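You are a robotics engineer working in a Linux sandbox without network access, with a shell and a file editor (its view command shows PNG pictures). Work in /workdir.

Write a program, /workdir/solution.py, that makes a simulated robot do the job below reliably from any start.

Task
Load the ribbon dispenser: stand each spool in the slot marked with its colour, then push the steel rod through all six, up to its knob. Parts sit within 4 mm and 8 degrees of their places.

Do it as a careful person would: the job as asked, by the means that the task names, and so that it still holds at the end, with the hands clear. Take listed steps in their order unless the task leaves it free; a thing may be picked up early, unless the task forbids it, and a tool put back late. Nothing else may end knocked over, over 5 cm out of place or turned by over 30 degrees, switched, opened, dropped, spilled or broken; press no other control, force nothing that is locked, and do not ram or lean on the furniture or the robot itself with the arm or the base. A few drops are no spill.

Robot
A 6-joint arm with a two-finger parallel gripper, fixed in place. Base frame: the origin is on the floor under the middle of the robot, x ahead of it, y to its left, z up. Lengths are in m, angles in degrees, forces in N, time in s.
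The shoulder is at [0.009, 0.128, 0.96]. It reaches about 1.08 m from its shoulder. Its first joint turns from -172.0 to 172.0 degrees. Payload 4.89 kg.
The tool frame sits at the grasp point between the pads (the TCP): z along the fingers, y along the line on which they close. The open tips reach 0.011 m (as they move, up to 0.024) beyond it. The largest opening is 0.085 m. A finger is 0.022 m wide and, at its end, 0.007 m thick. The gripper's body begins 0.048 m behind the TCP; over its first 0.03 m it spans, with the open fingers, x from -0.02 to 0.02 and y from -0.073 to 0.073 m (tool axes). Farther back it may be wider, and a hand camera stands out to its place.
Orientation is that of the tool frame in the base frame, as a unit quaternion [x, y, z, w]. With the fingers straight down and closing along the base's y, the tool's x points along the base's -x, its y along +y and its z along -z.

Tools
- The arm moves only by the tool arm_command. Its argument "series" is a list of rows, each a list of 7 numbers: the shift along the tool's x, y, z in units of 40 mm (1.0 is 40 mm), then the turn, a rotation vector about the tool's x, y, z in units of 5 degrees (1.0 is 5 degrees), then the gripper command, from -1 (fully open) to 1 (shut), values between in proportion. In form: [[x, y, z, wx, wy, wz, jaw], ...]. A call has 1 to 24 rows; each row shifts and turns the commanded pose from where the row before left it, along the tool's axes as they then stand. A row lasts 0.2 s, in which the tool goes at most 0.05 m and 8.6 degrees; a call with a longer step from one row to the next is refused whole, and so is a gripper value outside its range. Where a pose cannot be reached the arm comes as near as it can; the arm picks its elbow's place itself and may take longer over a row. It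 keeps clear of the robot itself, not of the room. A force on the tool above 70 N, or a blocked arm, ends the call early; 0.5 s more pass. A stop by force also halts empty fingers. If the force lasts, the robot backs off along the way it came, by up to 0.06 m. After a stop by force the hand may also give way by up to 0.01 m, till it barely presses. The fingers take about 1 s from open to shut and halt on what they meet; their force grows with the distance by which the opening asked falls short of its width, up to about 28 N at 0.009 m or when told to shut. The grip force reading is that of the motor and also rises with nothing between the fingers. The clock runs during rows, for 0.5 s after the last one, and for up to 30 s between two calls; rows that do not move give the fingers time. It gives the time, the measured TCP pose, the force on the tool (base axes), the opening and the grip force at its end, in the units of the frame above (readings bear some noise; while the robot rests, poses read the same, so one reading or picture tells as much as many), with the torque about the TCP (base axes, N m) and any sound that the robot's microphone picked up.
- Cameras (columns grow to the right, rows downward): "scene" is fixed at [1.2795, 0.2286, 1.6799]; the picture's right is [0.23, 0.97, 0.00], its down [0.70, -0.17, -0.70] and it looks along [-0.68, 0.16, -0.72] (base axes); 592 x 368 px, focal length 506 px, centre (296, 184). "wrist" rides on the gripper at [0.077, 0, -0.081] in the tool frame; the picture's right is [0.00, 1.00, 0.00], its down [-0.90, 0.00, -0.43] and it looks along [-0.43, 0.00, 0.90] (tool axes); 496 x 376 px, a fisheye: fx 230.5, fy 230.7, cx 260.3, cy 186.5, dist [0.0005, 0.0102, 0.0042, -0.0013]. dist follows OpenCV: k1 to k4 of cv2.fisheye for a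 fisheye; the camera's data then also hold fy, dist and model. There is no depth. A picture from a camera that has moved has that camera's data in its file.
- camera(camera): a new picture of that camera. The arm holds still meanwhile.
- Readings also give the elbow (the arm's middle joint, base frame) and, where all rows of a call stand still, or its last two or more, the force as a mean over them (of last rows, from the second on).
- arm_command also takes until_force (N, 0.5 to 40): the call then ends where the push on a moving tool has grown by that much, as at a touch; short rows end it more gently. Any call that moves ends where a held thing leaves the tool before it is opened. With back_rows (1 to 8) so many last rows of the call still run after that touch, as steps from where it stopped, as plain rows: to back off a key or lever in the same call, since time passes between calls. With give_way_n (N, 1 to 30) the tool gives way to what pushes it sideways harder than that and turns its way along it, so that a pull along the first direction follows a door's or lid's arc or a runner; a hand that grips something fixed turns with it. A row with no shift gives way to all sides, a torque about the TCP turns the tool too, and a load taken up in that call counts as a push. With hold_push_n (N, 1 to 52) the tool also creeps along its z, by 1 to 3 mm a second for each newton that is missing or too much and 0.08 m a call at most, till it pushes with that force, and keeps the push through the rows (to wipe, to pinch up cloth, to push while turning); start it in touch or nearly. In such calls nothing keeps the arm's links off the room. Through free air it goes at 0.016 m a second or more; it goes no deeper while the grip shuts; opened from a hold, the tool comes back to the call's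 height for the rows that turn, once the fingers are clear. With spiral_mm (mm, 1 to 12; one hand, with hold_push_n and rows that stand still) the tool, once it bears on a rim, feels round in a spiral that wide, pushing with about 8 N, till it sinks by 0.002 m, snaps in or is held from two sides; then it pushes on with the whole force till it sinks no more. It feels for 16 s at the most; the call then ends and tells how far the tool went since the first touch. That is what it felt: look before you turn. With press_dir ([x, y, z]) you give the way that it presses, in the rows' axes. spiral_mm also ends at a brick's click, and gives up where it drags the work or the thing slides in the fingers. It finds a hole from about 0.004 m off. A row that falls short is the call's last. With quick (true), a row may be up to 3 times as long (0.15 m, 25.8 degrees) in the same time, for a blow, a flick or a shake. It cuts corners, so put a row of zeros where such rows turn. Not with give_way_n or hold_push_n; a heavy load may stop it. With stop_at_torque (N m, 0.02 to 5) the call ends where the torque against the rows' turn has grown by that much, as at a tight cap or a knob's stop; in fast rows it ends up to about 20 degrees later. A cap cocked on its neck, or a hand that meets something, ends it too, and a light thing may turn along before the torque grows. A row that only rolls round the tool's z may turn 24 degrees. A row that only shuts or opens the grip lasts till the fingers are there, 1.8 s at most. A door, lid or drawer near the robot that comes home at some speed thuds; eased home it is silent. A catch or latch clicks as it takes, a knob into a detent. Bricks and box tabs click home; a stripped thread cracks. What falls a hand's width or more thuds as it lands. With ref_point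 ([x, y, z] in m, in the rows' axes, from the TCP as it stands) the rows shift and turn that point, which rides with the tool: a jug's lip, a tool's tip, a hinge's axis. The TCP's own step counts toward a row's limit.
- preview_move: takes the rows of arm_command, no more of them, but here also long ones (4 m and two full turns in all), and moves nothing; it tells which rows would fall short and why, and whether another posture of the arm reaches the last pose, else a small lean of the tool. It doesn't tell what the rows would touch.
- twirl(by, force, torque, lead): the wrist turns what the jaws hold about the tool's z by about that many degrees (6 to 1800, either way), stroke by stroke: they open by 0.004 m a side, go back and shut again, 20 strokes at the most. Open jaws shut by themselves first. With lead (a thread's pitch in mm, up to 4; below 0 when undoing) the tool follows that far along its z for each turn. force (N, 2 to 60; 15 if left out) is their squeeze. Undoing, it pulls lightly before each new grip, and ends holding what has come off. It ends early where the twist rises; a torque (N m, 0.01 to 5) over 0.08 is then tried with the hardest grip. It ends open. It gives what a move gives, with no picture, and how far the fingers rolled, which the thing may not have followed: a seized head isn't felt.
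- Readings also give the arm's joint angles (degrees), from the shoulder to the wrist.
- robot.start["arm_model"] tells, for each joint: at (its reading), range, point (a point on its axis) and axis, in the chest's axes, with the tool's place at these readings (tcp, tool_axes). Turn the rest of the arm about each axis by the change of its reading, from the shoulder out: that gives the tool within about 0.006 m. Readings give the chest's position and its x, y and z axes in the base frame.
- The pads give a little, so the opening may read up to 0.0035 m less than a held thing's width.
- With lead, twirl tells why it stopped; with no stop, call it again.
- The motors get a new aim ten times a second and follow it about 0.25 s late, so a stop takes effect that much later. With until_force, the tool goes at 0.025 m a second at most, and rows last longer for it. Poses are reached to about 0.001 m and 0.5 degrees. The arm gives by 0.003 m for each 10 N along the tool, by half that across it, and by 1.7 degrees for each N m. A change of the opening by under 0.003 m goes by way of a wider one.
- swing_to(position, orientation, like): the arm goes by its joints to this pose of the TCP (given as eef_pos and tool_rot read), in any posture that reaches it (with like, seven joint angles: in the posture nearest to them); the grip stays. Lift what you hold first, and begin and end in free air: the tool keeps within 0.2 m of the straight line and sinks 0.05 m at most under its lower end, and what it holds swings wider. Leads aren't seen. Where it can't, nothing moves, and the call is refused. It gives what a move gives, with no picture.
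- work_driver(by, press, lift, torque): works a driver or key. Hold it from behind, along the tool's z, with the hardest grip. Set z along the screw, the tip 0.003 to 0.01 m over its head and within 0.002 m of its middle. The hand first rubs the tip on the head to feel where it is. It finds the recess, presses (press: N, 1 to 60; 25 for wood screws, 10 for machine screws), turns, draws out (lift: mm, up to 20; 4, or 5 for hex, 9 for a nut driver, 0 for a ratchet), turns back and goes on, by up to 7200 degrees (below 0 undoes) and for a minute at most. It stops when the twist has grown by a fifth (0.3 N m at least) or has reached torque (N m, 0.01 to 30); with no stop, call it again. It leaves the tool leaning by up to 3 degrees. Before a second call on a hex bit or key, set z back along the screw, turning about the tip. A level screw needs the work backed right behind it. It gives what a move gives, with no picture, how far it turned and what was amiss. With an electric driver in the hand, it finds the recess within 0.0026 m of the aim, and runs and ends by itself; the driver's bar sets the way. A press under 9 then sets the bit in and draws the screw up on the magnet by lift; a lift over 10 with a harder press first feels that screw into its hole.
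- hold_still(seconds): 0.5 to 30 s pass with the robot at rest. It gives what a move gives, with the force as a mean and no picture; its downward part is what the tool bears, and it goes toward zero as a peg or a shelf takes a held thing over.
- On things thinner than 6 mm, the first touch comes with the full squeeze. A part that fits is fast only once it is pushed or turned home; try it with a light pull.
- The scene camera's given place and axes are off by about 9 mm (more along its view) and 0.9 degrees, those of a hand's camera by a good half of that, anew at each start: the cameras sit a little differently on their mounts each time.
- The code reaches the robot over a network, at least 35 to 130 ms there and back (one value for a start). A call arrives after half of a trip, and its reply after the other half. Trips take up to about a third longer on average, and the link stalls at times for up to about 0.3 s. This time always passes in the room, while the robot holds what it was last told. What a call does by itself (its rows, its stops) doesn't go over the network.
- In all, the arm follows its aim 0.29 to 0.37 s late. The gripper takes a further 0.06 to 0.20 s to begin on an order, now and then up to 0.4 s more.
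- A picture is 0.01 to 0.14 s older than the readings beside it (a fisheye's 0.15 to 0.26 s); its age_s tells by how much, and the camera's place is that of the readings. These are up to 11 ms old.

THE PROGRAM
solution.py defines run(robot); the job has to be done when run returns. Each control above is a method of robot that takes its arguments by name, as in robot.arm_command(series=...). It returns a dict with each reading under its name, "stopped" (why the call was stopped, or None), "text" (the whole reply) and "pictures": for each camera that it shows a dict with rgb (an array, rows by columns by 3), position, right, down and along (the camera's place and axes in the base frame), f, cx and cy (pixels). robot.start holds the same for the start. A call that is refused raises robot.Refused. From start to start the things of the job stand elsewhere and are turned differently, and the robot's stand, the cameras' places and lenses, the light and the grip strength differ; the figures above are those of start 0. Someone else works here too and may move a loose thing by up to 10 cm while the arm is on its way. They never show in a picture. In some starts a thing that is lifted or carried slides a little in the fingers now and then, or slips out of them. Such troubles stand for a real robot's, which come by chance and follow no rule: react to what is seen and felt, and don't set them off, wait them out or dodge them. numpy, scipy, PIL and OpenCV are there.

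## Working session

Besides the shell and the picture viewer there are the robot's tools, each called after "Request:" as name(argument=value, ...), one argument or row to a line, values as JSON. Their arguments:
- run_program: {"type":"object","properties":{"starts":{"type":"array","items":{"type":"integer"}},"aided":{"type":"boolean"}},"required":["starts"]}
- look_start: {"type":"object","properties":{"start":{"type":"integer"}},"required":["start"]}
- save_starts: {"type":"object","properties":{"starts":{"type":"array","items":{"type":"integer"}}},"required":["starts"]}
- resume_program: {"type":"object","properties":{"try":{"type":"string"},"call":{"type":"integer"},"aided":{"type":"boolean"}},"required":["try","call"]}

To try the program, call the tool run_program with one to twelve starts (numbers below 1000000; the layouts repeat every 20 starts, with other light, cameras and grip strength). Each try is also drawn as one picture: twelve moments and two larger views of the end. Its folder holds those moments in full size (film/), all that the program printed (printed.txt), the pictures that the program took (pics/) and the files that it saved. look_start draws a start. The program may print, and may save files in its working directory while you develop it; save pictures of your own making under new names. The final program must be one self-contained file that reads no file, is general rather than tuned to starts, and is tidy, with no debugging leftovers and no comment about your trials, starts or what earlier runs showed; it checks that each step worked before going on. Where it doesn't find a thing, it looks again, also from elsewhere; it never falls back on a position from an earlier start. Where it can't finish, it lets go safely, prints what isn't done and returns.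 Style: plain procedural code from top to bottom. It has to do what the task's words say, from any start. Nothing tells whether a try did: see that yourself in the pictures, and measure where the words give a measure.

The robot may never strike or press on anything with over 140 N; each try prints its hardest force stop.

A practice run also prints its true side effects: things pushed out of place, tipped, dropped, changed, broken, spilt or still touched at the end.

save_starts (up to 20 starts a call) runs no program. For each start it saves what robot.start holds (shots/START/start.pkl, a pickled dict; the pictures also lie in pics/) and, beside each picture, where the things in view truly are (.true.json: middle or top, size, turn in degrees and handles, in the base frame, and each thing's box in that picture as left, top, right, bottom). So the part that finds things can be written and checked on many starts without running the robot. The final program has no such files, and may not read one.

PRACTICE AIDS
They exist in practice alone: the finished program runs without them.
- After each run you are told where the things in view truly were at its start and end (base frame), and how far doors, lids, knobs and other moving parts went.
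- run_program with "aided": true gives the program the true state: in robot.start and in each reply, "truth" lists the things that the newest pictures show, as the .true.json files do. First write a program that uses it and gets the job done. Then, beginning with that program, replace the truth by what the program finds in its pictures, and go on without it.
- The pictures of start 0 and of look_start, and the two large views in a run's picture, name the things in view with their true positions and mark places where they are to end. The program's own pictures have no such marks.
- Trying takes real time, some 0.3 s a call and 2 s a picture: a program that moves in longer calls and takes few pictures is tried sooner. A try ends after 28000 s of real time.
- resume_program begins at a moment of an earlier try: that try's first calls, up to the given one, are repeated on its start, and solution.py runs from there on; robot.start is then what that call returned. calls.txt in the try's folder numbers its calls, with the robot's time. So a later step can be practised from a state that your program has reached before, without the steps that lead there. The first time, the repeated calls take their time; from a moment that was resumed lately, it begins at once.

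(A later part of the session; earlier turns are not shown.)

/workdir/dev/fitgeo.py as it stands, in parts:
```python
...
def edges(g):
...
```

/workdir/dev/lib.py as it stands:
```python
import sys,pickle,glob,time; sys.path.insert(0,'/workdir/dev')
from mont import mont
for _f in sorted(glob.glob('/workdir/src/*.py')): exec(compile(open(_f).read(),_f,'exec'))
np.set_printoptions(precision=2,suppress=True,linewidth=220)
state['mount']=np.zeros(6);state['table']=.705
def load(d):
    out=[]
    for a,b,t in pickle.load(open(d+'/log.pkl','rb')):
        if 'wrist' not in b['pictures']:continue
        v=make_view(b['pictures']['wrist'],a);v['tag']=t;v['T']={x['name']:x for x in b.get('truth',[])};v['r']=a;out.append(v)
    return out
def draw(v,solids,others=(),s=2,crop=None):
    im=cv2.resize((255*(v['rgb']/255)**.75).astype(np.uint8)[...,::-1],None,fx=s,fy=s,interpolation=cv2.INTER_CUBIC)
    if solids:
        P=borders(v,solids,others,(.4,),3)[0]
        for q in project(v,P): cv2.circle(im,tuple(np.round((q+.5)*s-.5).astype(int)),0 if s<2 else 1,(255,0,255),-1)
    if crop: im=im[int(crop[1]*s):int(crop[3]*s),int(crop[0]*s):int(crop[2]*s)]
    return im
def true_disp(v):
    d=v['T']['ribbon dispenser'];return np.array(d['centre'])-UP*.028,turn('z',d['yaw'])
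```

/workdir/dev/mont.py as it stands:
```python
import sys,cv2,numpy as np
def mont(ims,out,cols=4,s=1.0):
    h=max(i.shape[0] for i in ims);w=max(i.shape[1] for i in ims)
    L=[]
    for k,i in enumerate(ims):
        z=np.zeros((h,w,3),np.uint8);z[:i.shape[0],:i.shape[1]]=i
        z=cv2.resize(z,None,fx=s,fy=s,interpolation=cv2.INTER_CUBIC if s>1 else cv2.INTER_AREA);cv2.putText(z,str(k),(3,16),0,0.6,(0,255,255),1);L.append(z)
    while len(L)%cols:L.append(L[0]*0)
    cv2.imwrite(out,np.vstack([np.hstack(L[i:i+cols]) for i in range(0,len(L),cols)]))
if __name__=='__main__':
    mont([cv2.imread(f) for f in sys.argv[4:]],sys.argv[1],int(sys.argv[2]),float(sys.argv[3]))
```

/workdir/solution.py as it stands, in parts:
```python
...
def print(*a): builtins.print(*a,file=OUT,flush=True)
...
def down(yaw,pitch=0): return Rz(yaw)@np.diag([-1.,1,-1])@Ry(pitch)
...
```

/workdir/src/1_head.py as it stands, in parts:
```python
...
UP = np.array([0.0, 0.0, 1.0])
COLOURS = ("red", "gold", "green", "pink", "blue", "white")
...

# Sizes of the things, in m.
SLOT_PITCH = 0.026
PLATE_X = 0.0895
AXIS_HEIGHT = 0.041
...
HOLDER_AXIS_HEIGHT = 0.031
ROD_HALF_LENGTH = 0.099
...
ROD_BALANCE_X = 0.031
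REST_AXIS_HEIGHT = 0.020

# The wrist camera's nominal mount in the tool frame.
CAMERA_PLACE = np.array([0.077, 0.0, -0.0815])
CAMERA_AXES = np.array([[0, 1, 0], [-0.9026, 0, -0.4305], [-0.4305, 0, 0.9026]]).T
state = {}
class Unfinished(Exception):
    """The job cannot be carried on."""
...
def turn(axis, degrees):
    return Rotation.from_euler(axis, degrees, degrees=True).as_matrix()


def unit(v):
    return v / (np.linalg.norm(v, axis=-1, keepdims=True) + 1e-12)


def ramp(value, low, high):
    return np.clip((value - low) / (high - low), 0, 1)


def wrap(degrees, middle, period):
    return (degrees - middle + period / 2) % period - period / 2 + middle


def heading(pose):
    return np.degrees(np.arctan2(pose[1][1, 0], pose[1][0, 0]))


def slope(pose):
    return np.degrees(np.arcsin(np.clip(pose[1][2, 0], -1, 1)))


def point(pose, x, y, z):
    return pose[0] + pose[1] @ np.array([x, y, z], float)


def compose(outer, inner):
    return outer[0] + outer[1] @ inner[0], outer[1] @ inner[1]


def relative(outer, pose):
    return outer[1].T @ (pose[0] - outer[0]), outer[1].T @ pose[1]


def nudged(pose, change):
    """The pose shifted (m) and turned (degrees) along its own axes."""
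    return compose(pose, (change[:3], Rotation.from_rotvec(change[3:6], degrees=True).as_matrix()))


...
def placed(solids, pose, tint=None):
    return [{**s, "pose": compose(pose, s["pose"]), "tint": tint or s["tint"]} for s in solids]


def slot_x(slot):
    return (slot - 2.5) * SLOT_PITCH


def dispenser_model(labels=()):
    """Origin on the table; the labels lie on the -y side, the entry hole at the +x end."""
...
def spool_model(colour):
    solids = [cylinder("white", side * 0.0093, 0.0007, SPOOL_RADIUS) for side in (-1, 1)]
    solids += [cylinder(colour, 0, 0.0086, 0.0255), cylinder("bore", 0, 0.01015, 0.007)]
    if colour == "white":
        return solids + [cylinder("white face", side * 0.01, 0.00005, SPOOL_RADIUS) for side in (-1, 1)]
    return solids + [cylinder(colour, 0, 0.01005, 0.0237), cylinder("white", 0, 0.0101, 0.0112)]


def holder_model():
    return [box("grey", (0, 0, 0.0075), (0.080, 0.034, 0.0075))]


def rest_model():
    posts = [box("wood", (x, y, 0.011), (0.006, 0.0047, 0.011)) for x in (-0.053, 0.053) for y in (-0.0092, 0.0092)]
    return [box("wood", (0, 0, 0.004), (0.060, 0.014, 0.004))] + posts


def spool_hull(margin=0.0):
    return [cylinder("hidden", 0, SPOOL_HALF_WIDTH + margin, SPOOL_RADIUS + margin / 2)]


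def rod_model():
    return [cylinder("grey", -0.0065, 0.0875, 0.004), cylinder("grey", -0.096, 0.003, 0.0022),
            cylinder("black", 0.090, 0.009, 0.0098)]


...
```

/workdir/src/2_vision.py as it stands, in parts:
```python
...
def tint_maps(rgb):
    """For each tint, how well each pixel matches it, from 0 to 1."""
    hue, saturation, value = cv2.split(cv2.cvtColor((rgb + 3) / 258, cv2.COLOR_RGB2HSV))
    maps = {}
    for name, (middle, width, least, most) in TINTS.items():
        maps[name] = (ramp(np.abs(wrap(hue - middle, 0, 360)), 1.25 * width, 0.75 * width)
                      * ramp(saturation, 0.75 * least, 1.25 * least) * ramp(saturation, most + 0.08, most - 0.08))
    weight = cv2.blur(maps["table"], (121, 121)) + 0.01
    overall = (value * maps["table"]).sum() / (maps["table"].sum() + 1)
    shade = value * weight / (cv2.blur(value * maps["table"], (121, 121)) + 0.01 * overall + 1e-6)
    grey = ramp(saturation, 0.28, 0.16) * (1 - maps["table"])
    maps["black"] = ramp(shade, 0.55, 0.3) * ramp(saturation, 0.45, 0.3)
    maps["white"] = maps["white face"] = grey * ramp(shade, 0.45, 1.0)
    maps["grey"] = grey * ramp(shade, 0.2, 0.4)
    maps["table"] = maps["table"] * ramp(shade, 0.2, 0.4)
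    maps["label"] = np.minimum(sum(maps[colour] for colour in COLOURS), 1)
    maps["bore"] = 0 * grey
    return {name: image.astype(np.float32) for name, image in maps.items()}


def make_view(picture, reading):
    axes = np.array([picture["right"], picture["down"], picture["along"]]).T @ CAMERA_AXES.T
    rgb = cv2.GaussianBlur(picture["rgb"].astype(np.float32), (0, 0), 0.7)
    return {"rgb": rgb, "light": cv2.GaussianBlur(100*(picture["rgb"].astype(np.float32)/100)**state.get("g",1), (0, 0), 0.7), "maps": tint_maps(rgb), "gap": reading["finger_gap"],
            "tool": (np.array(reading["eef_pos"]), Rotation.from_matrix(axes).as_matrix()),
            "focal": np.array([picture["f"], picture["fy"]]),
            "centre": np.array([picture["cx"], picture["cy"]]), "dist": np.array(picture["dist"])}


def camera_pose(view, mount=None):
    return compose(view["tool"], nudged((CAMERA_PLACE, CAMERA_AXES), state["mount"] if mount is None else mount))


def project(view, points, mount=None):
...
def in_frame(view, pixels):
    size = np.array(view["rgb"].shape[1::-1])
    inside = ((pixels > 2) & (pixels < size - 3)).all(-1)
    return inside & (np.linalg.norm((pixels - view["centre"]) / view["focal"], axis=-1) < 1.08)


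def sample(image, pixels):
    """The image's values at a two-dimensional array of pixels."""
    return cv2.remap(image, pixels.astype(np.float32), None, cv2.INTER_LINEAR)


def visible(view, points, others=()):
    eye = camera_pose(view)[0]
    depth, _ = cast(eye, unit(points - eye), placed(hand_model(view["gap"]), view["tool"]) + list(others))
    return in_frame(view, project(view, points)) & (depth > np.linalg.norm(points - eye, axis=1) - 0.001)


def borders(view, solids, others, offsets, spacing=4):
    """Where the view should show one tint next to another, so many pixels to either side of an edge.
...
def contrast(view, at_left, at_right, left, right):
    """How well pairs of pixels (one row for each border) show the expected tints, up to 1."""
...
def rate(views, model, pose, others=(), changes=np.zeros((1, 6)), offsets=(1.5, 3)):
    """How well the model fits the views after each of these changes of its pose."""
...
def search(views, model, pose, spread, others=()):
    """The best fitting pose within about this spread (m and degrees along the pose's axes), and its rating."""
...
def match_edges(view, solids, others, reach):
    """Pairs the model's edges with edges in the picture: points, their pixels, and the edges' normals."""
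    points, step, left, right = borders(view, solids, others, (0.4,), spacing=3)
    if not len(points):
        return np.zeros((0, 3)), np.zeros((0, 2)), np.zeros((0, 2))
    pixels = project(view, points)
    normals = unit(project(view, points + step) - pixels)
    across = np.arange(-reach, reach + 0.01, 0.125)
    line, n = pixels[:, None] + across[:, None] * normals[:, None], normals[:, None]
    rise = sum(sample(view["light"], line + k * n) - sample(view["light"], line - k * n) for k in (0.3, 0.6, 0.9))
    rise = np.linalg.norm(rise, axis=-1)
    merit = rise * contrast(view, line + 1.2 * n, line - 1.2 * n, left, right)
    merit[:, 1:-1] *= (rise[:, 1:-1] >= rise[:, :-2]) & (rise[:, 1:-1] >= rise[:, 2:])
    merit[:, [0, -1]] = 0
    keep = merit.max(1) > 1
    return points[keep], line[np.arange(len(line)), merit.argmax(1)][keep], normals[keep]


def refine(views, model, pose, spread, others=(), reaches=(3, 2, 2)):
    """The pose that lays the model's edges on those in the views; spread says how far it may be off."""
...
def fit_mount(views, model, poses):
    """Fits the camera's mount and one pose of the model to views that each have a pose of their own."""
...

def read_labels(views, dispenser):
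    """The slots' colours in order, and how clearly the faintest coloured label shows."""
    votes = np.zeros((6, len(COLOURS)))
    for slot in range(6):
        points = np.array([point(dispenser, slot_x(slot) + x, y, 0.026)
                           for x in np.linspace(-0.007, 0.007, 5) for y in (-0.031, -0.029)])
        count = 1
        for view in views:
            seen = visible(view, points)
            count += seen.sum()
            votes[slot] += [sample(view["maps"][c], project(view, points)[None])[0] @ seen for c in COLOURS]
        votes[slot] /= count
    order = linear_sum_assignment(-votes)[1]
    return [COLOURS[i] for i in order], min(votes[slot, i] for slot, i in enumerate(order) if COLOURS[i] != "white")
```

```bash
cd /workdir; python - <<'E'
s=open('src/2_vision.py').read()
s=s.replace('''    return {"rgb": rgb, "light": cv2.GaussianBlur(100*(picture["rgb"].astype(np.float32)/100)**state.get("g",1), (0, 0), 0.7),''','''    light = cv2.GaussianBlur(100 * (picture["rgb"].astype(np.float32) / 100) ** 2.2, (0, 0), 0.7)
    return {"rgb": rgb, "light": light,''')
s=s.replace('keep = merit.max(1) > 1\n','keep = merit.max(1) > 0.5\n')
s=s.replace('''np.minimum(sum(maps[colour] for colour in COLOURS), 1)''','''np.minimum(sum(maps[colour] for colour in COLOURS if colour != "white"), 1)''')
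a=s.index('def read_labels')
s=s[:a]+'''def soundness(views, model, pose, others=()):
    """The poorer of the ratings of the model's lengthwise and crosswise edges."""
    sums, counts = np.zeros(2), np.full(2, 4)
    for view in views:
        points, step, left, right = borders(view, placed(model, pose), others, (1.5, 3))
        if len(points):
            values = contrast(view, *(project(view, points + s * step)[:, None] for s in (1, -1)), left, right)
            crosswise = (np.abs(unit(step) @ pose[1][:, 0]) > 0.4).astype(int)
            sums += np.bincount(crosswise, values[:, 0], 2)
            counts += np.bincount(crosswise, minlength=2)
    return (sums / counts).min()


def patches(view, tints, height, size, count):
    """The places at this height where the view shows the most of these tints over about this size."""
    cell = 0.004
    line = np.arange(-0.55, 0.55, cell)
    eye = camera_pose(view)[0]
    grid = np.stack(np.broadcast_arrays(eye[0] + line[:, None], eye[1] + line, height), -1)
    pixels = project(view, grid)
    shown = sum(sample(view["maps"][tint], pixels) for tint in tints) * in_frame(view, pixels)
    on_table = ramp(cv2.blur(sample(view["maps"]["table"], pixels), (55, 55)), 0.05, 0.2)
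    blurs = [cv2.GaussianBlur(shown, (0, 0), k * size / cell) for k in (0.4, 1.0)]
    strength = (blurs[0] - 0.8 * blurs[1]) * on_table
    peaks = (strength == cv2.dilate(strength, np.ones((7, 7)))) & (strength > 0.015)
    return grid[peaks][np.argsort(-strength[peaks])][:count]


def best_fit(views, model, guesses, spread, others=()):
    """Tries the model around each guess; gives the best pose and its soundness."""
    changes = np.random.default_rng(1).uniform(-1, 1, (150, 6)) * spread
    rough = []
    for guess in guesses:
        ratings = rate(views, model, guess, others, changes, (2, 5))
        rough.append((ratings.max(), nudged(guess, changes[ratings.argmax()])))
    rough.sort(key=lambda entry: -entry[0])
    fits = [search(views, model, pose, 0.7 * np.array(spread), others) for _, pose in rough[:5]]
    if not fits:
        return None, 0.0
    pose = max(fits, key=lambda fit: fit[1])[0]
    return pose, soundness(views, model, pose, others)


def read_colours(view, pose, y, z):
    """The colours at six slots' places on a thing, and how clearly the faintest one but white shows."""
    votes = np.zeros((6, len(COLOURS)))
    for slot in range(6):
        points = np.array([point(pose, slot_x(slot) + x, y + dy, z)
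                           for x in np.linspace(-0.005, 0.005, 5) for dy in (-0.001, 0.001)])
        pixels, seen = project(view, points)[None], visible(view, points)
        votes[slot] = [np.mean(sample(view["maps"][colour], pixels)[0] * seen) for colour in COLOURS]
    order = linear_sum_assignment(-votes)[1]
    return [COLOURS[i] for i in order], min(votes[slot, i] for slot, i in enumerate(order) if COLOURS[i] != "white")


'''
open('src/2_vision.py','w').write(s)
s=open('src/1_head.py').read()
s=s.replace('# Sizes of the things, in m.\n','# Sizes of the things, in m. The table\'s height is measured anew along with the camera\'s mount.\nNOMINAL_TABLE_HEIGHT = 0.705\n')
open('src/1_head.py','w').write(s)
E
cat > src/3_motion.py <<'E'
# ---------------------------------------------------------------- the arm

def hand_axes(yaw, pitch=0.0):
    """Fingers down. The camera sits on the side opposite the yaw; a pitch above 0 leans the tips its way."""
    return turn("z", yaw) @ np.diag([-1.0, 1.0, -1.0]) @ turn("y", pitch)


def tool_pose():
    reading = state["reading"]
    return np.array(reading["eef_pos"]), Rotation.from_quat(reading["tool_rot"]).as_matrix()


def middle_yaw(position):
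    """The hand's yaw at this place when the last joint is at the middle of its range."""
    return np.degrees(np.arctan2(position[1], position[0])) - 10


def hand_yaw(pose):
    return wrap(np.degrees(np.arctan2(-pose[1][0, 1], pose[1][1, 1])), middle_yaw(pose[0]), 360)


def at_height(position, height):
    return np.array([position[0], position[1], state["table"] + height])


def command(robot, rows, **options):
    jaw = float(np.clip(1 - 2 * state["opening"] / 0.085, -1, 1))
    state["reading"] = robot.arm_command(series=[[*map(float, row), jaw] for row in rows], **options)
    return state["reading"]["stopped"]


def set_opening(robot, opening):
    state["opening"] = opening
    command(robot, np.zeros((1, 6)))
    return state["reading"]["finger_gap"]


def move(robot, target, speed=0.18, touch=None):
    """Moves in a straight line; tells whether the move ran to its end. With touch, that force ends it."""
    start = tool_pose()
    shift, swing = target[0] - start[0], hand_yaw(target) - hand_yaw(start)
    lean = Rotation.from_matrix((turn("z", swing) @ start[1]).T @ target[1]).as_rotvec(degrees=True)
    count = int(np.ceil(max(1, np.linalg.norm(shift) / (0.2 * speed), np.hypot(swing, np.linalg.norm(lean)) / 7.5)))
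    steps = np.ones(count) if touch or count < 2 else np.r_[0.5, np.ones(count - 1), 0.5]
    rows, last = [], start
    for part in np.cumsum(steps) / count:
        pose = (start[0] + part * shift,
                turn("z", part * swing) @ start[1] @ Rotation.from_rotvec(part * lean, degrees=True).as_matrix())
        step = relative(last, pose)
        rows.append(np.r_[step[0] / 0.04, Rotation.from_matrix(step[1]).as_rotvec(degrees=True) / 5])
        last = pose
    rows += [np.zeros(6)] * 2
    options = {"until_force": touch} if touch else {}
    return not any(command(robot, rows[first:first + 24], **options) for first in range(0, len(rows), 24))


def align(robot, target, speed=0.18, tolerance=0.0004):
    """Moves through free air and corrects what the arm fell short by."""
    for _ in range(5):
        if not move(robot, target, speed):
            return False
        offset, axes = relative(target, tool_pose())
        if np.linalg.norm(offset) < tolerance and Rotation.from_matrix(axes).magnitude() < tolerance / 0.1:
            return True
    if np.linalg.norm(offset) > 0.004:
        raise Unfinished("the arm cannot reach a place that it needs")
    return True


def rise(robot, height, speed=0.12):
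    position, axes = tool_pose()
    return position[2] > state["table"] + height - 0.003 or move(robot, (at_height(position, height), axes), speed)


def travel(robot, target, height=0.115, speed=0.18):
    """Goes to a pose over the things on the table: first up to this height, then across."""
    return rise(robot, height) and move(robot, target, speed)


def look(robot):
    return make_view(robot.camera(camera="wrist")["pictures"]["wrist"], state["reading"])


def look_at(robot, place, yaw, pitch, distance):
    axes = hand_axes(yaw, pitch)
    position = place - axes @ (CAMERA_PLACE + distance * CAMERA_AXES[:, 2])
    position[2] = max(position[2], state["table"] + 0.115)
    position[:2] = unit(position[:2]) * np.clip(np.linalg.norm(position[:2]), 0.36, 0.93)
    for _ in range(2):
        if travel(robot, (position, axes)):
            return look(robot)
    raise Unfinished("the arm was stopped on its way to a viewpoint")


E
cat > src/4_find.py <<'E'
# ---------------------------------------------------------------- finding the things

def seat_pose(colour):
    return compose(state["dispenser"], (np.array([slot_x(state["labels"].index(colour)), 0, AXIS_HEIGHT]), np.eye(3)))


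def holder_place(x):
    return np.array([x, 0, HOLDER_AXIS_HEIGHT]), np.eye(3)


def stocked_holder(stock):
    return holder_model() + [s for colour, x in stock for s in placed(spool_model(colour), holder_place(x))]


def stand_model(name):
    """The model of the dispenser, the spools' holder or the rod's rest, with what is known to be on it."""
    if name == "dispenser":
        return dispenser_model(state["labels"]) + [
            s for colour in state["loaded"]
            for s in placed(spool_hull(0.002), relative(state["dispenser"], seat_pose(colour)))]
    if name == "holder":
        return stocked_holder(state["stock"].items() if "stock" in state else [("label", slot_x(i)) for i in range(6)])
    return rest_model() + (placed(rod_model(), (REST_AXIS_HEIGHT * UP, np.eye(3))) if state["rod at rest"] else [])


def overviews(robot, middle):
    """Views from high over this place, then from around it."""
    for dx, dy, yaw in ((0, 0, 90), (0.12, 0.08, 60), (-0.12, 0.08, 110), (0, -0.12, 90), (0.3, 0, 0), (0, 0.2, 90)):
        yield look_at(robot, at_height(middle + (dx, dy, 0), 0), yaw, 15, 0.38)


def spot_stand(view, name):
    """The rough pose of a stand if this view shows it."""
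    tints, size, turns = {"dispenser": (("wood", "label"), 0.09, 360), "rest": (("wood",), 0.07, 360),
                          "holder": (("label",) if len(state.get("stock", COLOURS)) > 1 else ("grey",), 0.09, 360)}[name]
    guesses = [(at_height(place, 0), turn("z", yaw)) for yaw in range(0, turns, 20)
               for place in patches(view, tints, state["table"] + 0.03, size, 4)]
    if name == "holder" and len(state.get("stock", ())) > 1:
        guesses = [(point(guess, -np.mean(list(state["stock"].values())), 0, 0), guess[1]) for guess in guesses]
    pose, sound = best_fit([view], stand_model(name), guesses, (0.022, 0.014, state["doubt"], 0, 0, 12))
    return pose if sound > SOUND[name] else None


def find_stand(robot, name, middle):
    for view in overviews(robot, middle):
        pose = spot_stand(view, name)
        if pose is not None:
            state[name] = pose
            return
    raise Unfinished(f"the {name} was not found")


def follow_stand(view, name, others=()):
    """Updates a stand's pose from a close view; tells whether it is still about where it was."""
    model = stand_model(name)
    pose = at_height(state[name][0], 0), state[name][1]
    pose, _ = search([view], model, pose, (0.014, 0.014, 0, 0, 0, 6), others)
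    pose = refine([view], model, pose, (0.003, 0.003, 0, 0, 0, 2), others)
    if soundness([view], model, pose, others) < SOUND[name]:
        return False
    state[name] = pose
    return True


def inspect_stand(robot, name):
    """Looks closely at a stand, after searching for it if it is not where it was."""
    for _ in range(3):
        pose = state[name]
        view = look_at(robot, at_height(pose[0], 0.03), wrap(heading(pose), 20, 180), 15, 0.21)
        if follow_stand(view, name):
            return view
        find_stand(robot, name, pose[0])
    raise Unfinished(f"the {name} could not be made out")


def survey(robot):
    """Finds the three stands, beginning where the scene camera is aimed."""
    scene = robot.start["pictures"]["scene"]
    eye, along = np.array(scene["position"]), np.array(scene["along"])
    for view in overviews(robot, eye + along * (state["table"] - eye[2]) / along[2]):
        for name in SOUND:
            if state.get(name) is None:
                state[name] = spot_stand(view, name)
        missing = [name for name in SOUND if state[name] is None]
        if not missing:
            return
    raise Unfinished("not found: " + ", ".join(missing))


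def study_dispenser(robot):
    """Reads the labels and measures the dispenser's pose, the table's height and the camera's mount."""
    middle, yaw = at_height(state["dispenser"][0], 0.03), wrap(heading(state["dispenser"]), 20, 180)
    views = [look_at(robot, middle, yaw + 90, 25, 0.19)]
    guesses = [nudged(state["dispenser"], np.array([0, 0, 0, 0, 0, flip])) for flip in (0, 180)]
    pose, _ = best_fit(views, dispenser_model(), guesses, (0.02, 0.02, 0.015, 0, 0, 6))
    pose = refine(views, dispenser_model(), pose, (0.01, 0.01, 0.01, 0, 0, 5))
    labels, clearness = read_colours(views[0], pose, -0.030, 0.026)
    if clearness < 0.3:
        return False
    model = dispenser_model(labels)
    views += [look_at(robot, point(pose, 0, 0, 0.03), yaw + swing, pitch, 0.18)
              for swing, pitch in ((150, 0), (90, -12), (0, 25), (-30, 0), (0, 0))]
    fits = [search([view], model, pose, (0.018, 0.018, 0.008, 0, 0, 3)) for view in views]
    if min(rating for _, rating in fits) < 0.45:
        return False
    poses = [refine([view], model, fit[0], (0.01, 0.01, 0.01, 0, 0, 3)) for view, fit in zip(views, fits)]
    pose, scatter = fit_mount(views, model, poses)
    if scatter > 0.8 or min(soundness([view], model, pose) for view in views) < SOUND["dispenser"]:
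        state["mount"] = np.zeros(6)
        return False
    state.update(dispenser=pose, labels=labels, table=pose[0][2], doubt=0)
    return True


def study_holder(robot):
    """Reads which spool stands where in the holder."""
    view = inspect_stand(robot, "holder")
    colours, clearness = read_colours(view, state["holder"], 0, HOLDER_AXIS_HEIGHT + 0.0255)
    if clearness < 0.3:
        return False
    state["stock"] = {colour: slot_x(slot) for slot, colour in enumerate(colours)}
    return True


E
cat > src/5_spools.py <<'E'
# ---------------------------------------------------------------- the spools

def holds_spool():
    return 0.047 < state["reading"]["finger_gap"] < 0.058


def grasp_spool(robot, spool):
    """Takes an upright spool across its diameter and lifts it; tells whether it is in the hand."""
    axes = hand_axes(wrap(heading(spool), 20, 180))
    state["opening"] = 0.070
    travel(robot, (spool[0] + 0.085 * UP, axes))
    align(robot, (spool[0] + 0.050 * UP, axes), tolerance=0.0007)
    if move(robot, (spool[0] + SPOOL_DEPTH * UP, axes), 0.025, touch=6):
        set_opening(robot, 0)
        if not holds_spool():
            set_opening(robot, 0.070)
    rise(robot, CARRY_HEIGHT, 0.06)
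    return holds_spool()


def take_from_holder(robot, colour):
    for _ in range(3):
        spool = compose(state["holder"], holder_place(state["stock"][colour]))
        state["opening"] = 0.070
        travel(robot, (spool[0] + 0.085 * UP, hand_axes(wrap(heading(spool), 20, 180))))
        view = look(robot)
        if follow_stand(view, "holder"):
            break
        inspect_stand(robot, "holder")
    spool = compose(state["holder"], holder_place(state["stock"].pop(colour)))
    model, others = spool_model(colour), placed(stand_model("holder"), state["holder"])
    spool, _ = search([view], model, spool, (0.003, 0, 0, 0, 0, 0), others)
    spool = refine([view], model, spool, (0.001, 0.0003, 0, 0, 0, 0), others)
    return soundness([view], model, spool, others) > 0.1 and grasp_spool(robot, spool)


def spool_in_hand(view, colour):
    """The held spool's pose in the tool frame, if the view shows it."""
    model = spool_model(colour)
    spool = compose(view["tool"], (SPOOL_DEPTH * UP, np.eye(3)))
    spool, _ = search([view], model, spool, (0.006, 0.001, 0.008, 0, 10, 0))
    spool = refine([view], model, spool, (0.003, 0.001, 0.003, 0, 5, 1))
    return relative(view["tool"], spool) if soundness([view], model, spool) > 0.1 else None


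def seat_spool(robot, colour):
    """Carries the held spool to its slot and lets go once it is down in it; tells whether it did."""
    def hand_for(lift, shift=0.0):
        seat = seat_pose(colour)
        axes = hand_axes(wrap(heading(seat), 20, 180), lean)
        return point(seat, shift, 0, lift) - axes @ held[0], axes

    held, lean = (SPOOL_DEPTH * UP, np.eye(3)), 0.0
    for _ in range(3):
        travel(robot, hand_for(CARRY_HEIGHT - AXIS_HEIGHT - SPOOL_DEPTH), CARRY_HEIGHT, 0.12)
        if not holds_spool():
            return False
        view = look(robot)
        held = spool_in_hand(view, colour) or held
        lean = slope(held) if abs(slope(held)) > 2 else 0.0
        if follow_stand(view, "dispenser", placed(spool_hull(0.002), compose(view["tool"], held))):
            break
        inspect_stand(robot, "dispenser")
    else:
        raise Unfinished("the dispenser keeps moving")
    for shift in (0, 0.0014, -0.0014, 0.0028, -0.0028):
        align(robot, hand_for(0.032 if shift == 0 else 0.019, shift), 0.06)
        if not holds_spool():
            return False
        move(robot, hand_for(0, shift), 0.015, touch=3.5)
        if not holds_spool():
            return False
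        if tool_pose()[0][2] < hand_for(0.0035)[0][2]:
            set_opening(robot, 0.068)
            rise(robot, CARRY_HEIGHT)
            return True
    raise Unfinished(f"the {colour} spool does not go into its slot")


def is_seated(view, colour):
    model, seat = spool_model(colour), seat_pose(colour)
    others = placed(dispenser_model(state["labels"]), state["dispenser"])
    others += [s for other in state["loaded"] if other != colour for s in placed(spool_model(other), seat_pose(other))]
    spool, _ = search([view], model, seat, (0.003, 0.001, 0, 0, 0, 3), others)
    return soundness([view], model, spool, others) > 0.1


def load_spool(robot, colour):
    if take_from_holder(robot, colour) and seat_spool(robot, colour) and is_seated(look(robot), colour):
        state["loaded"].append(colour)
    else:
        robot.hold_still(seconds=2)
        look_at(robot, at_height(tool_pose()[0], 0), 20, 15, 0.3)
        raise Unfinished("lost")


E
cat > src/6_rod.py <<'E'
# ---------------------------------------------------------------- the rod

def holds_rod():
    return 0.004 < state["reading"]["finger_gap"] < 0.011


def hand_on_axis(distance, lift=0.0):
    """The hand over the dispenser's axis, this far outside the entry hole."""
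    dispenser = state["dispenser"]
    return point(dispenser, PLATE_X + distance, 0, AXIS_HEIGHT + ROD_DEPTH + lift), hand_axes(heading(dispenser))


def thread_rod(robot):
    state["opening"] = 0.06
    view = inspect_stand(robot, "rest")
    rod = compose(state["rest"], (REST_AXIS_HEIGHT * UP, np.eye(3)))
    rod = refine([view], rod_model(), rod, (0.003, 0.001, 0, 0, 0, 0.5), placed(rest_model(), state["rest"]))
    grip, axes = point(rod, ROD_BALANCE_X, 0, 0), hand_axes(heading(rod))
    state["opening"] = 0.026
    travel(robot, (grip + 0.095 * UP, axes))
    align(robot, (grip + 0.04 * UP, axes), tolerance=0.0006)
    move(robot, (grip + ROD_DEPTH * UP, axes), 0.025, touch=6)
    set_opening(robot, 0)
    look(robot)
    rise(robot, 0.105, 0.06)
    reach = ROD_HALF_LENGTH + ROD_BALANCE_X
    if holds_rod():
        move(robot, hand_on_axis(reach + 0.012, 0.052), 0.12)
    if not holds_rod():
        robot.hold_still(seconds=2)
        look_at(robot, at_height(tool_pose()[0], 0), 20, 15, 0.3)
        raise Unfinished("lost")
    look(robot)
    align(robot, hand_on_axis(reach + 0.008), 0.06)
    look(robot)
    move(robot, hand_on_axis(0.014), 0.025, touch=3)
    look(robot)
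    set_opening(robot, 0.03)
    look(robot)
    move(robot, hand_on_axis(0.016, 0.035))
    state["opening"] = 0.004
    move(robot, hand_on_axis(0.105, 0.035))
    look(robot)
    align(robot, hand_on_axis(0.105), 0.06, 0.001)
    move(robot, hand_on_axis(0.06), 0.015, touch=3)
    look(robot)
    move(robot, hand_on_axis(0.028), 0.015, touch=3)
    look(robot)
    move(robot, hand_on_axis(0.04))
    rise(robot, 0.115)
    state["opening"] = 0.085
    inspect_stand(robot, "dispenser")


E
cat > src/7_run.py <<'E'
# ---------------------------------------------------------------- the job

def run(robot):
    state.clear()
    state.update({"reading": robot.start, "opening": 0.085, "mount": np.zeros(6), "table": NOMINAL_TABLE_HEIGHT,
                  "doubt": 0.012, "labels": (), "loaded": [], "rod at rest": True})
    try:
        survey(robot)
        if not study_dispenser(robot) or not study_holder(robot):
            raise Unfinished("study")
        for colour in sorted(state["stock"], key=lambda name: name != "white"):
            load_spool(robot, colour)
        inspect_stand(robot, "dispenser")
        thread_rod(robot)
    except (Unfinished, robot.Refused) as reason:
        print("Not done:", reason)
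E
python - <<'E'
s=open('src/1_head.py').read()
s=s.replace("# The wrist camera's nominal",'''# How far beyond the TCP the things are held, and the TCP's height over the table while it carries a spool.
SPOOL_DEPTH = 0.009
ROD_DEPTH = 0.013
CARRY_HEIGHT = 0.115

# The least soundness of a fit at which a thing counts as seen.
SOUND = {"dispenser": 0.3, "holder": 0.12, "rest": 0.25}

# The wrist camera's nominal''')
open('src/1_head.py','w').write(s)
E
cat > dev/tail.py <<'E'


import pickle as _pk, time as _time, traceback as _tb, sys as _sys
_run=run
def run(robot):
    out=open('out.txt','w'); log=[]; T={}
    np.set_printoptions(precision=1,suppress=True,linewidth=250)
    def P(*a): print(*a,file=out,flush=True)
    def fmt(x):
        if isinstance(x,tuple) and len(x)==2 and getattr(x[1],'shape',0)==(3,3): return f"<{x[0]*1000} {heading(x):.1f} {slope(x):.1f}>"
        if isinstance(x,(tuple,list)): return '('+', '.join(fmt(y) for y in x[:8])+')'
        if isinstance(x,dict): return '{}'
        if isinstance(x,(float,np.floating)): return f'{x:.3f}'
        return str(x)[:60]
    def caller():
        f=_sys._getframe(2);n=[]
        while f and f.f_code.co_name!='run':
            if f.f_code.co_name not in('w','<genexpr>','command','<listcomp>'): n.append(f.f_code.co_name)
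            f=f.f_back
        return '<'.join(n[:3])
    def wrapf(name):
        f=globals()[name]
        def w(*a,**k):
            t=_time.process_time();r=f(*a,**k)
            P(f"  {name}({','.join(x for x in a if isinstance(x,str))}) [{caller()}] -> {fmt(r)} {_time.process_time()-t:.1f}s", fmt(state[a[1]]) if name=='follow_stand' else '');return r
        globals()[name]=w
    for n in _TRACE:
        if n in globals(): wrapf(n)
    class R:
        Refused=robot.Refused; start=robot.start
        def __getattr__(s,n): return getattr(robot,n)
        def arm_command(s,**k):
            c=caller()
            r=_hook(robot,c,k,P) or robot.arm_command(**k)
            tg=None;f=_sys._getframe(1)
            while f and tg is None:
                if f.f_code.co_name=='move': tg=f.f_locals['target']
                f=f.f_back
            snd=[l for l in r['text'].split('\n') if 'sound' in l or 'heard' in l]
            P(f"t{r['t']} {c} n{len(k['series'])} {np.array(r['eef_pos'])*1000} err{(np.array(r['eef_pos'])-tg[0])*1000 if tg else ''} F{r.get('mean force') or r['ft_force']} gap{r['finger_gap']*1000:.1f}",'STOP '+r['stopped'][:70] if r['stopped'] else '',*snd)
            return r
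        def camera(s,**k):
            r=robot.camera(**k);c=caller()
            log.append((state['reading'],r,c,{k:(v.copy() if hasattr(v,'copy') else v) for k,v in state.items() if k not in('reading','before')}))
            P(f'PIC {len(log)-1} {c}')
            for t in r.get('truth',[]):
                n=t['name']
                if any(q in n for q in('spool','rod','ribbon disp')):
                    if n not in T or np.abs(np.subtract(T[n]['centre'],t['centre'])).max()>.0011 or T[n]['tilt']!=t['tilt']:
                        P('     TRUE',n,t['centre'],t['yaw'],t['tilt'],'tool',relative(tool_pose(),(np.array(t['centre']),np.eye(3)))[0]*1000);T[n]=t
            return r
    try: _run(R())
    except Exception: P(_tb.format_exc()); print('CRASH')
    finally: _pk.dump(log,open('log.pkl','wb'))
_TRACE='soundness best_fit follow_stand spot_stand read_colours fit_mount spool_in_hand is_seated seat_spool grasp_spool find_loose rod_in_hand rod_in_dispenser stand_up grasp_rod insert_rod push_home take_rod load_spool plan_grasp free_place'.split()
def _hook(robot,c,k,P): return None
E
cat > dev/build.sh <<'E'
#!/bin/bash
# usage: build.sh [final|dev] [extra file]
cd /workdir; cat src/*.py > solution.py
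if [ "$1" != final ]; then cat dev/tail.py $2 >> solution.py; fi
python -m py_compile solution.py && wc -l solution.py
E
chmod +x dev/build.sh; dev/build.sh dev
sed -i "s/for a,b,t in pickle.load/for a,b,t,*st in pickle.load/; s/v\['r'\]=a;/v['r']=a;v['st']=st[0] if st else None;/" dev/lib.py
cat > /tmp/c.py <<'E'
exec(open('/workdir/dev/lib.py').read())
_b=best_fit
def best_fit(*a):
    global last;last=_b(*a);return last
for s in range(int(sys.argv[1]),12,2):
    V=load(f'runs/005_start{s}');v=V[0];T={}
    for u in V[::-1]:T.update(u['T'])
    state.update({"mount": np.zeros(6),"doubt": 0.012, "labels": (), "loaded": [], "rod at rest": True})
    o=f'{s} '
    for n,tn in(('dispenser','ribbon dispenser'),('holder','spool holder'),('rest','rod rest')):
        t=time.time();spot_stand(v,n);p,r=last
        o+=f"| {n} {r:.2f} {(p[0]-T[tn]['centre'])[:2]*1000} {wrap(heading(p)-T[tn]['yaw'],0,360):.0f} {time.time()-t:.1f}s "
    sc=pickle.load(open(f'shots/{s}/start.pkl','rb'))['pictures']['scene'];print(o,(sc['position']+sc['along']*(.705-sc['position'][2])/sc['along'][2])[:2])
E
export OMP_NUM_THREADS=1; python /tmp/c.py 0 > /tmp/o1 & python /tmp/c.py 1 > /tmp/o2; wait; cat /tmp/o1 /tmp/o2
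```

```text
878 solution.py
0 | dispenser 0.73 [6.2  0.87] -0 2.2s | holder 0.49 [15.15 -4.2 ] 180 4.7s | rest 0.67 [4.47 0.18] -0 2.0s  [0.35 0.45]
2 | dispenser 0.76 [-2.62  7.2 ] 0 1.8s | holder 0.38 [27.68 19.21] 1 3.4s | rest 0.76 [-3.62  5.92] 0 1.8s  [0.46 0.37]
4 | dispenser 0.64 [-0.06  4.  ] -0 1.6s | holder 0.53 [-0.76  3.47] -0 3.6s | rest 0.71 [-0.17  2.98] -0 1.6s  [0.38 0.65]
6 | dispenser 0.70 [ 2.62 -1.57] -1 1.4s | holder 0.34 [36.37  8.16] -0 3.7s | rest 0.67 [0.88 0.03] -0 1.9s  [0.33 0.52]
8 | dispenser 0.70 [-4.5 -0.1] 0 1.6s | holder 0.39 [21.86 -1.6 ] 1 3.5s | rest 0.67 [-8.09 -1.61] 1 1.4s  [0.3  0.26]
10 | dispenser 0.53 [2.89 5.37] 0 1.2s | holder 0.32 [130.49 247.61] 115 2.9s | rest 0.58 [-2.08  4.04] 0 1.3s  [0.19 0.47]
1 | dispenser 0.70 [ 4.12 -4.56] 0 2.0s | holder 0.45 [29.51  5.99] 0 4.0s | rest 0.73 [ 0.77 -5.55] 0 2.2s  [0.29 0.45]
3 | dispenser 0.70 [-1.01  1.94] 1 2.0s | holder 0.35 [33.25  2.95] 1 3.6s | rest 0.75 [-0.09  2.01] 0 2.0s  [0.42 0.75]
5 | dispenser 0.69 [ 4.53 -1.5 ] -0 1.9s | holder 0.40 [28.75  1.59] 1 3.9s | rest 0.68 [-0.77  2.43] -0 1.7s  [0.28 0.4 ]
7 | dispenser 0.66 [2.06 0.09] -0 1.9s | holder 0.40 [25.51 10.2 ] -179 3.1s | rest 0.27 [79.83 55.71] 89 1.8s  [0.23 0.4 ]
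9 | dispenser 0.70 [ 2.61 -1.08] -0 1.6s | holder 0.40 [17.34 -3.69] -0 3.0s | rest 0.68 [1.46 0.18] -0 2.0s  [0.53 0.38]
11 | dispenser 0.62 [-2.08  3.56] 0 1.6s | holder 0.39 [25.63 -8.13] -179 4.5s | rest 0.68 [-5.14  1.76] -1 1.6s  [0.58 0.4 ]
```

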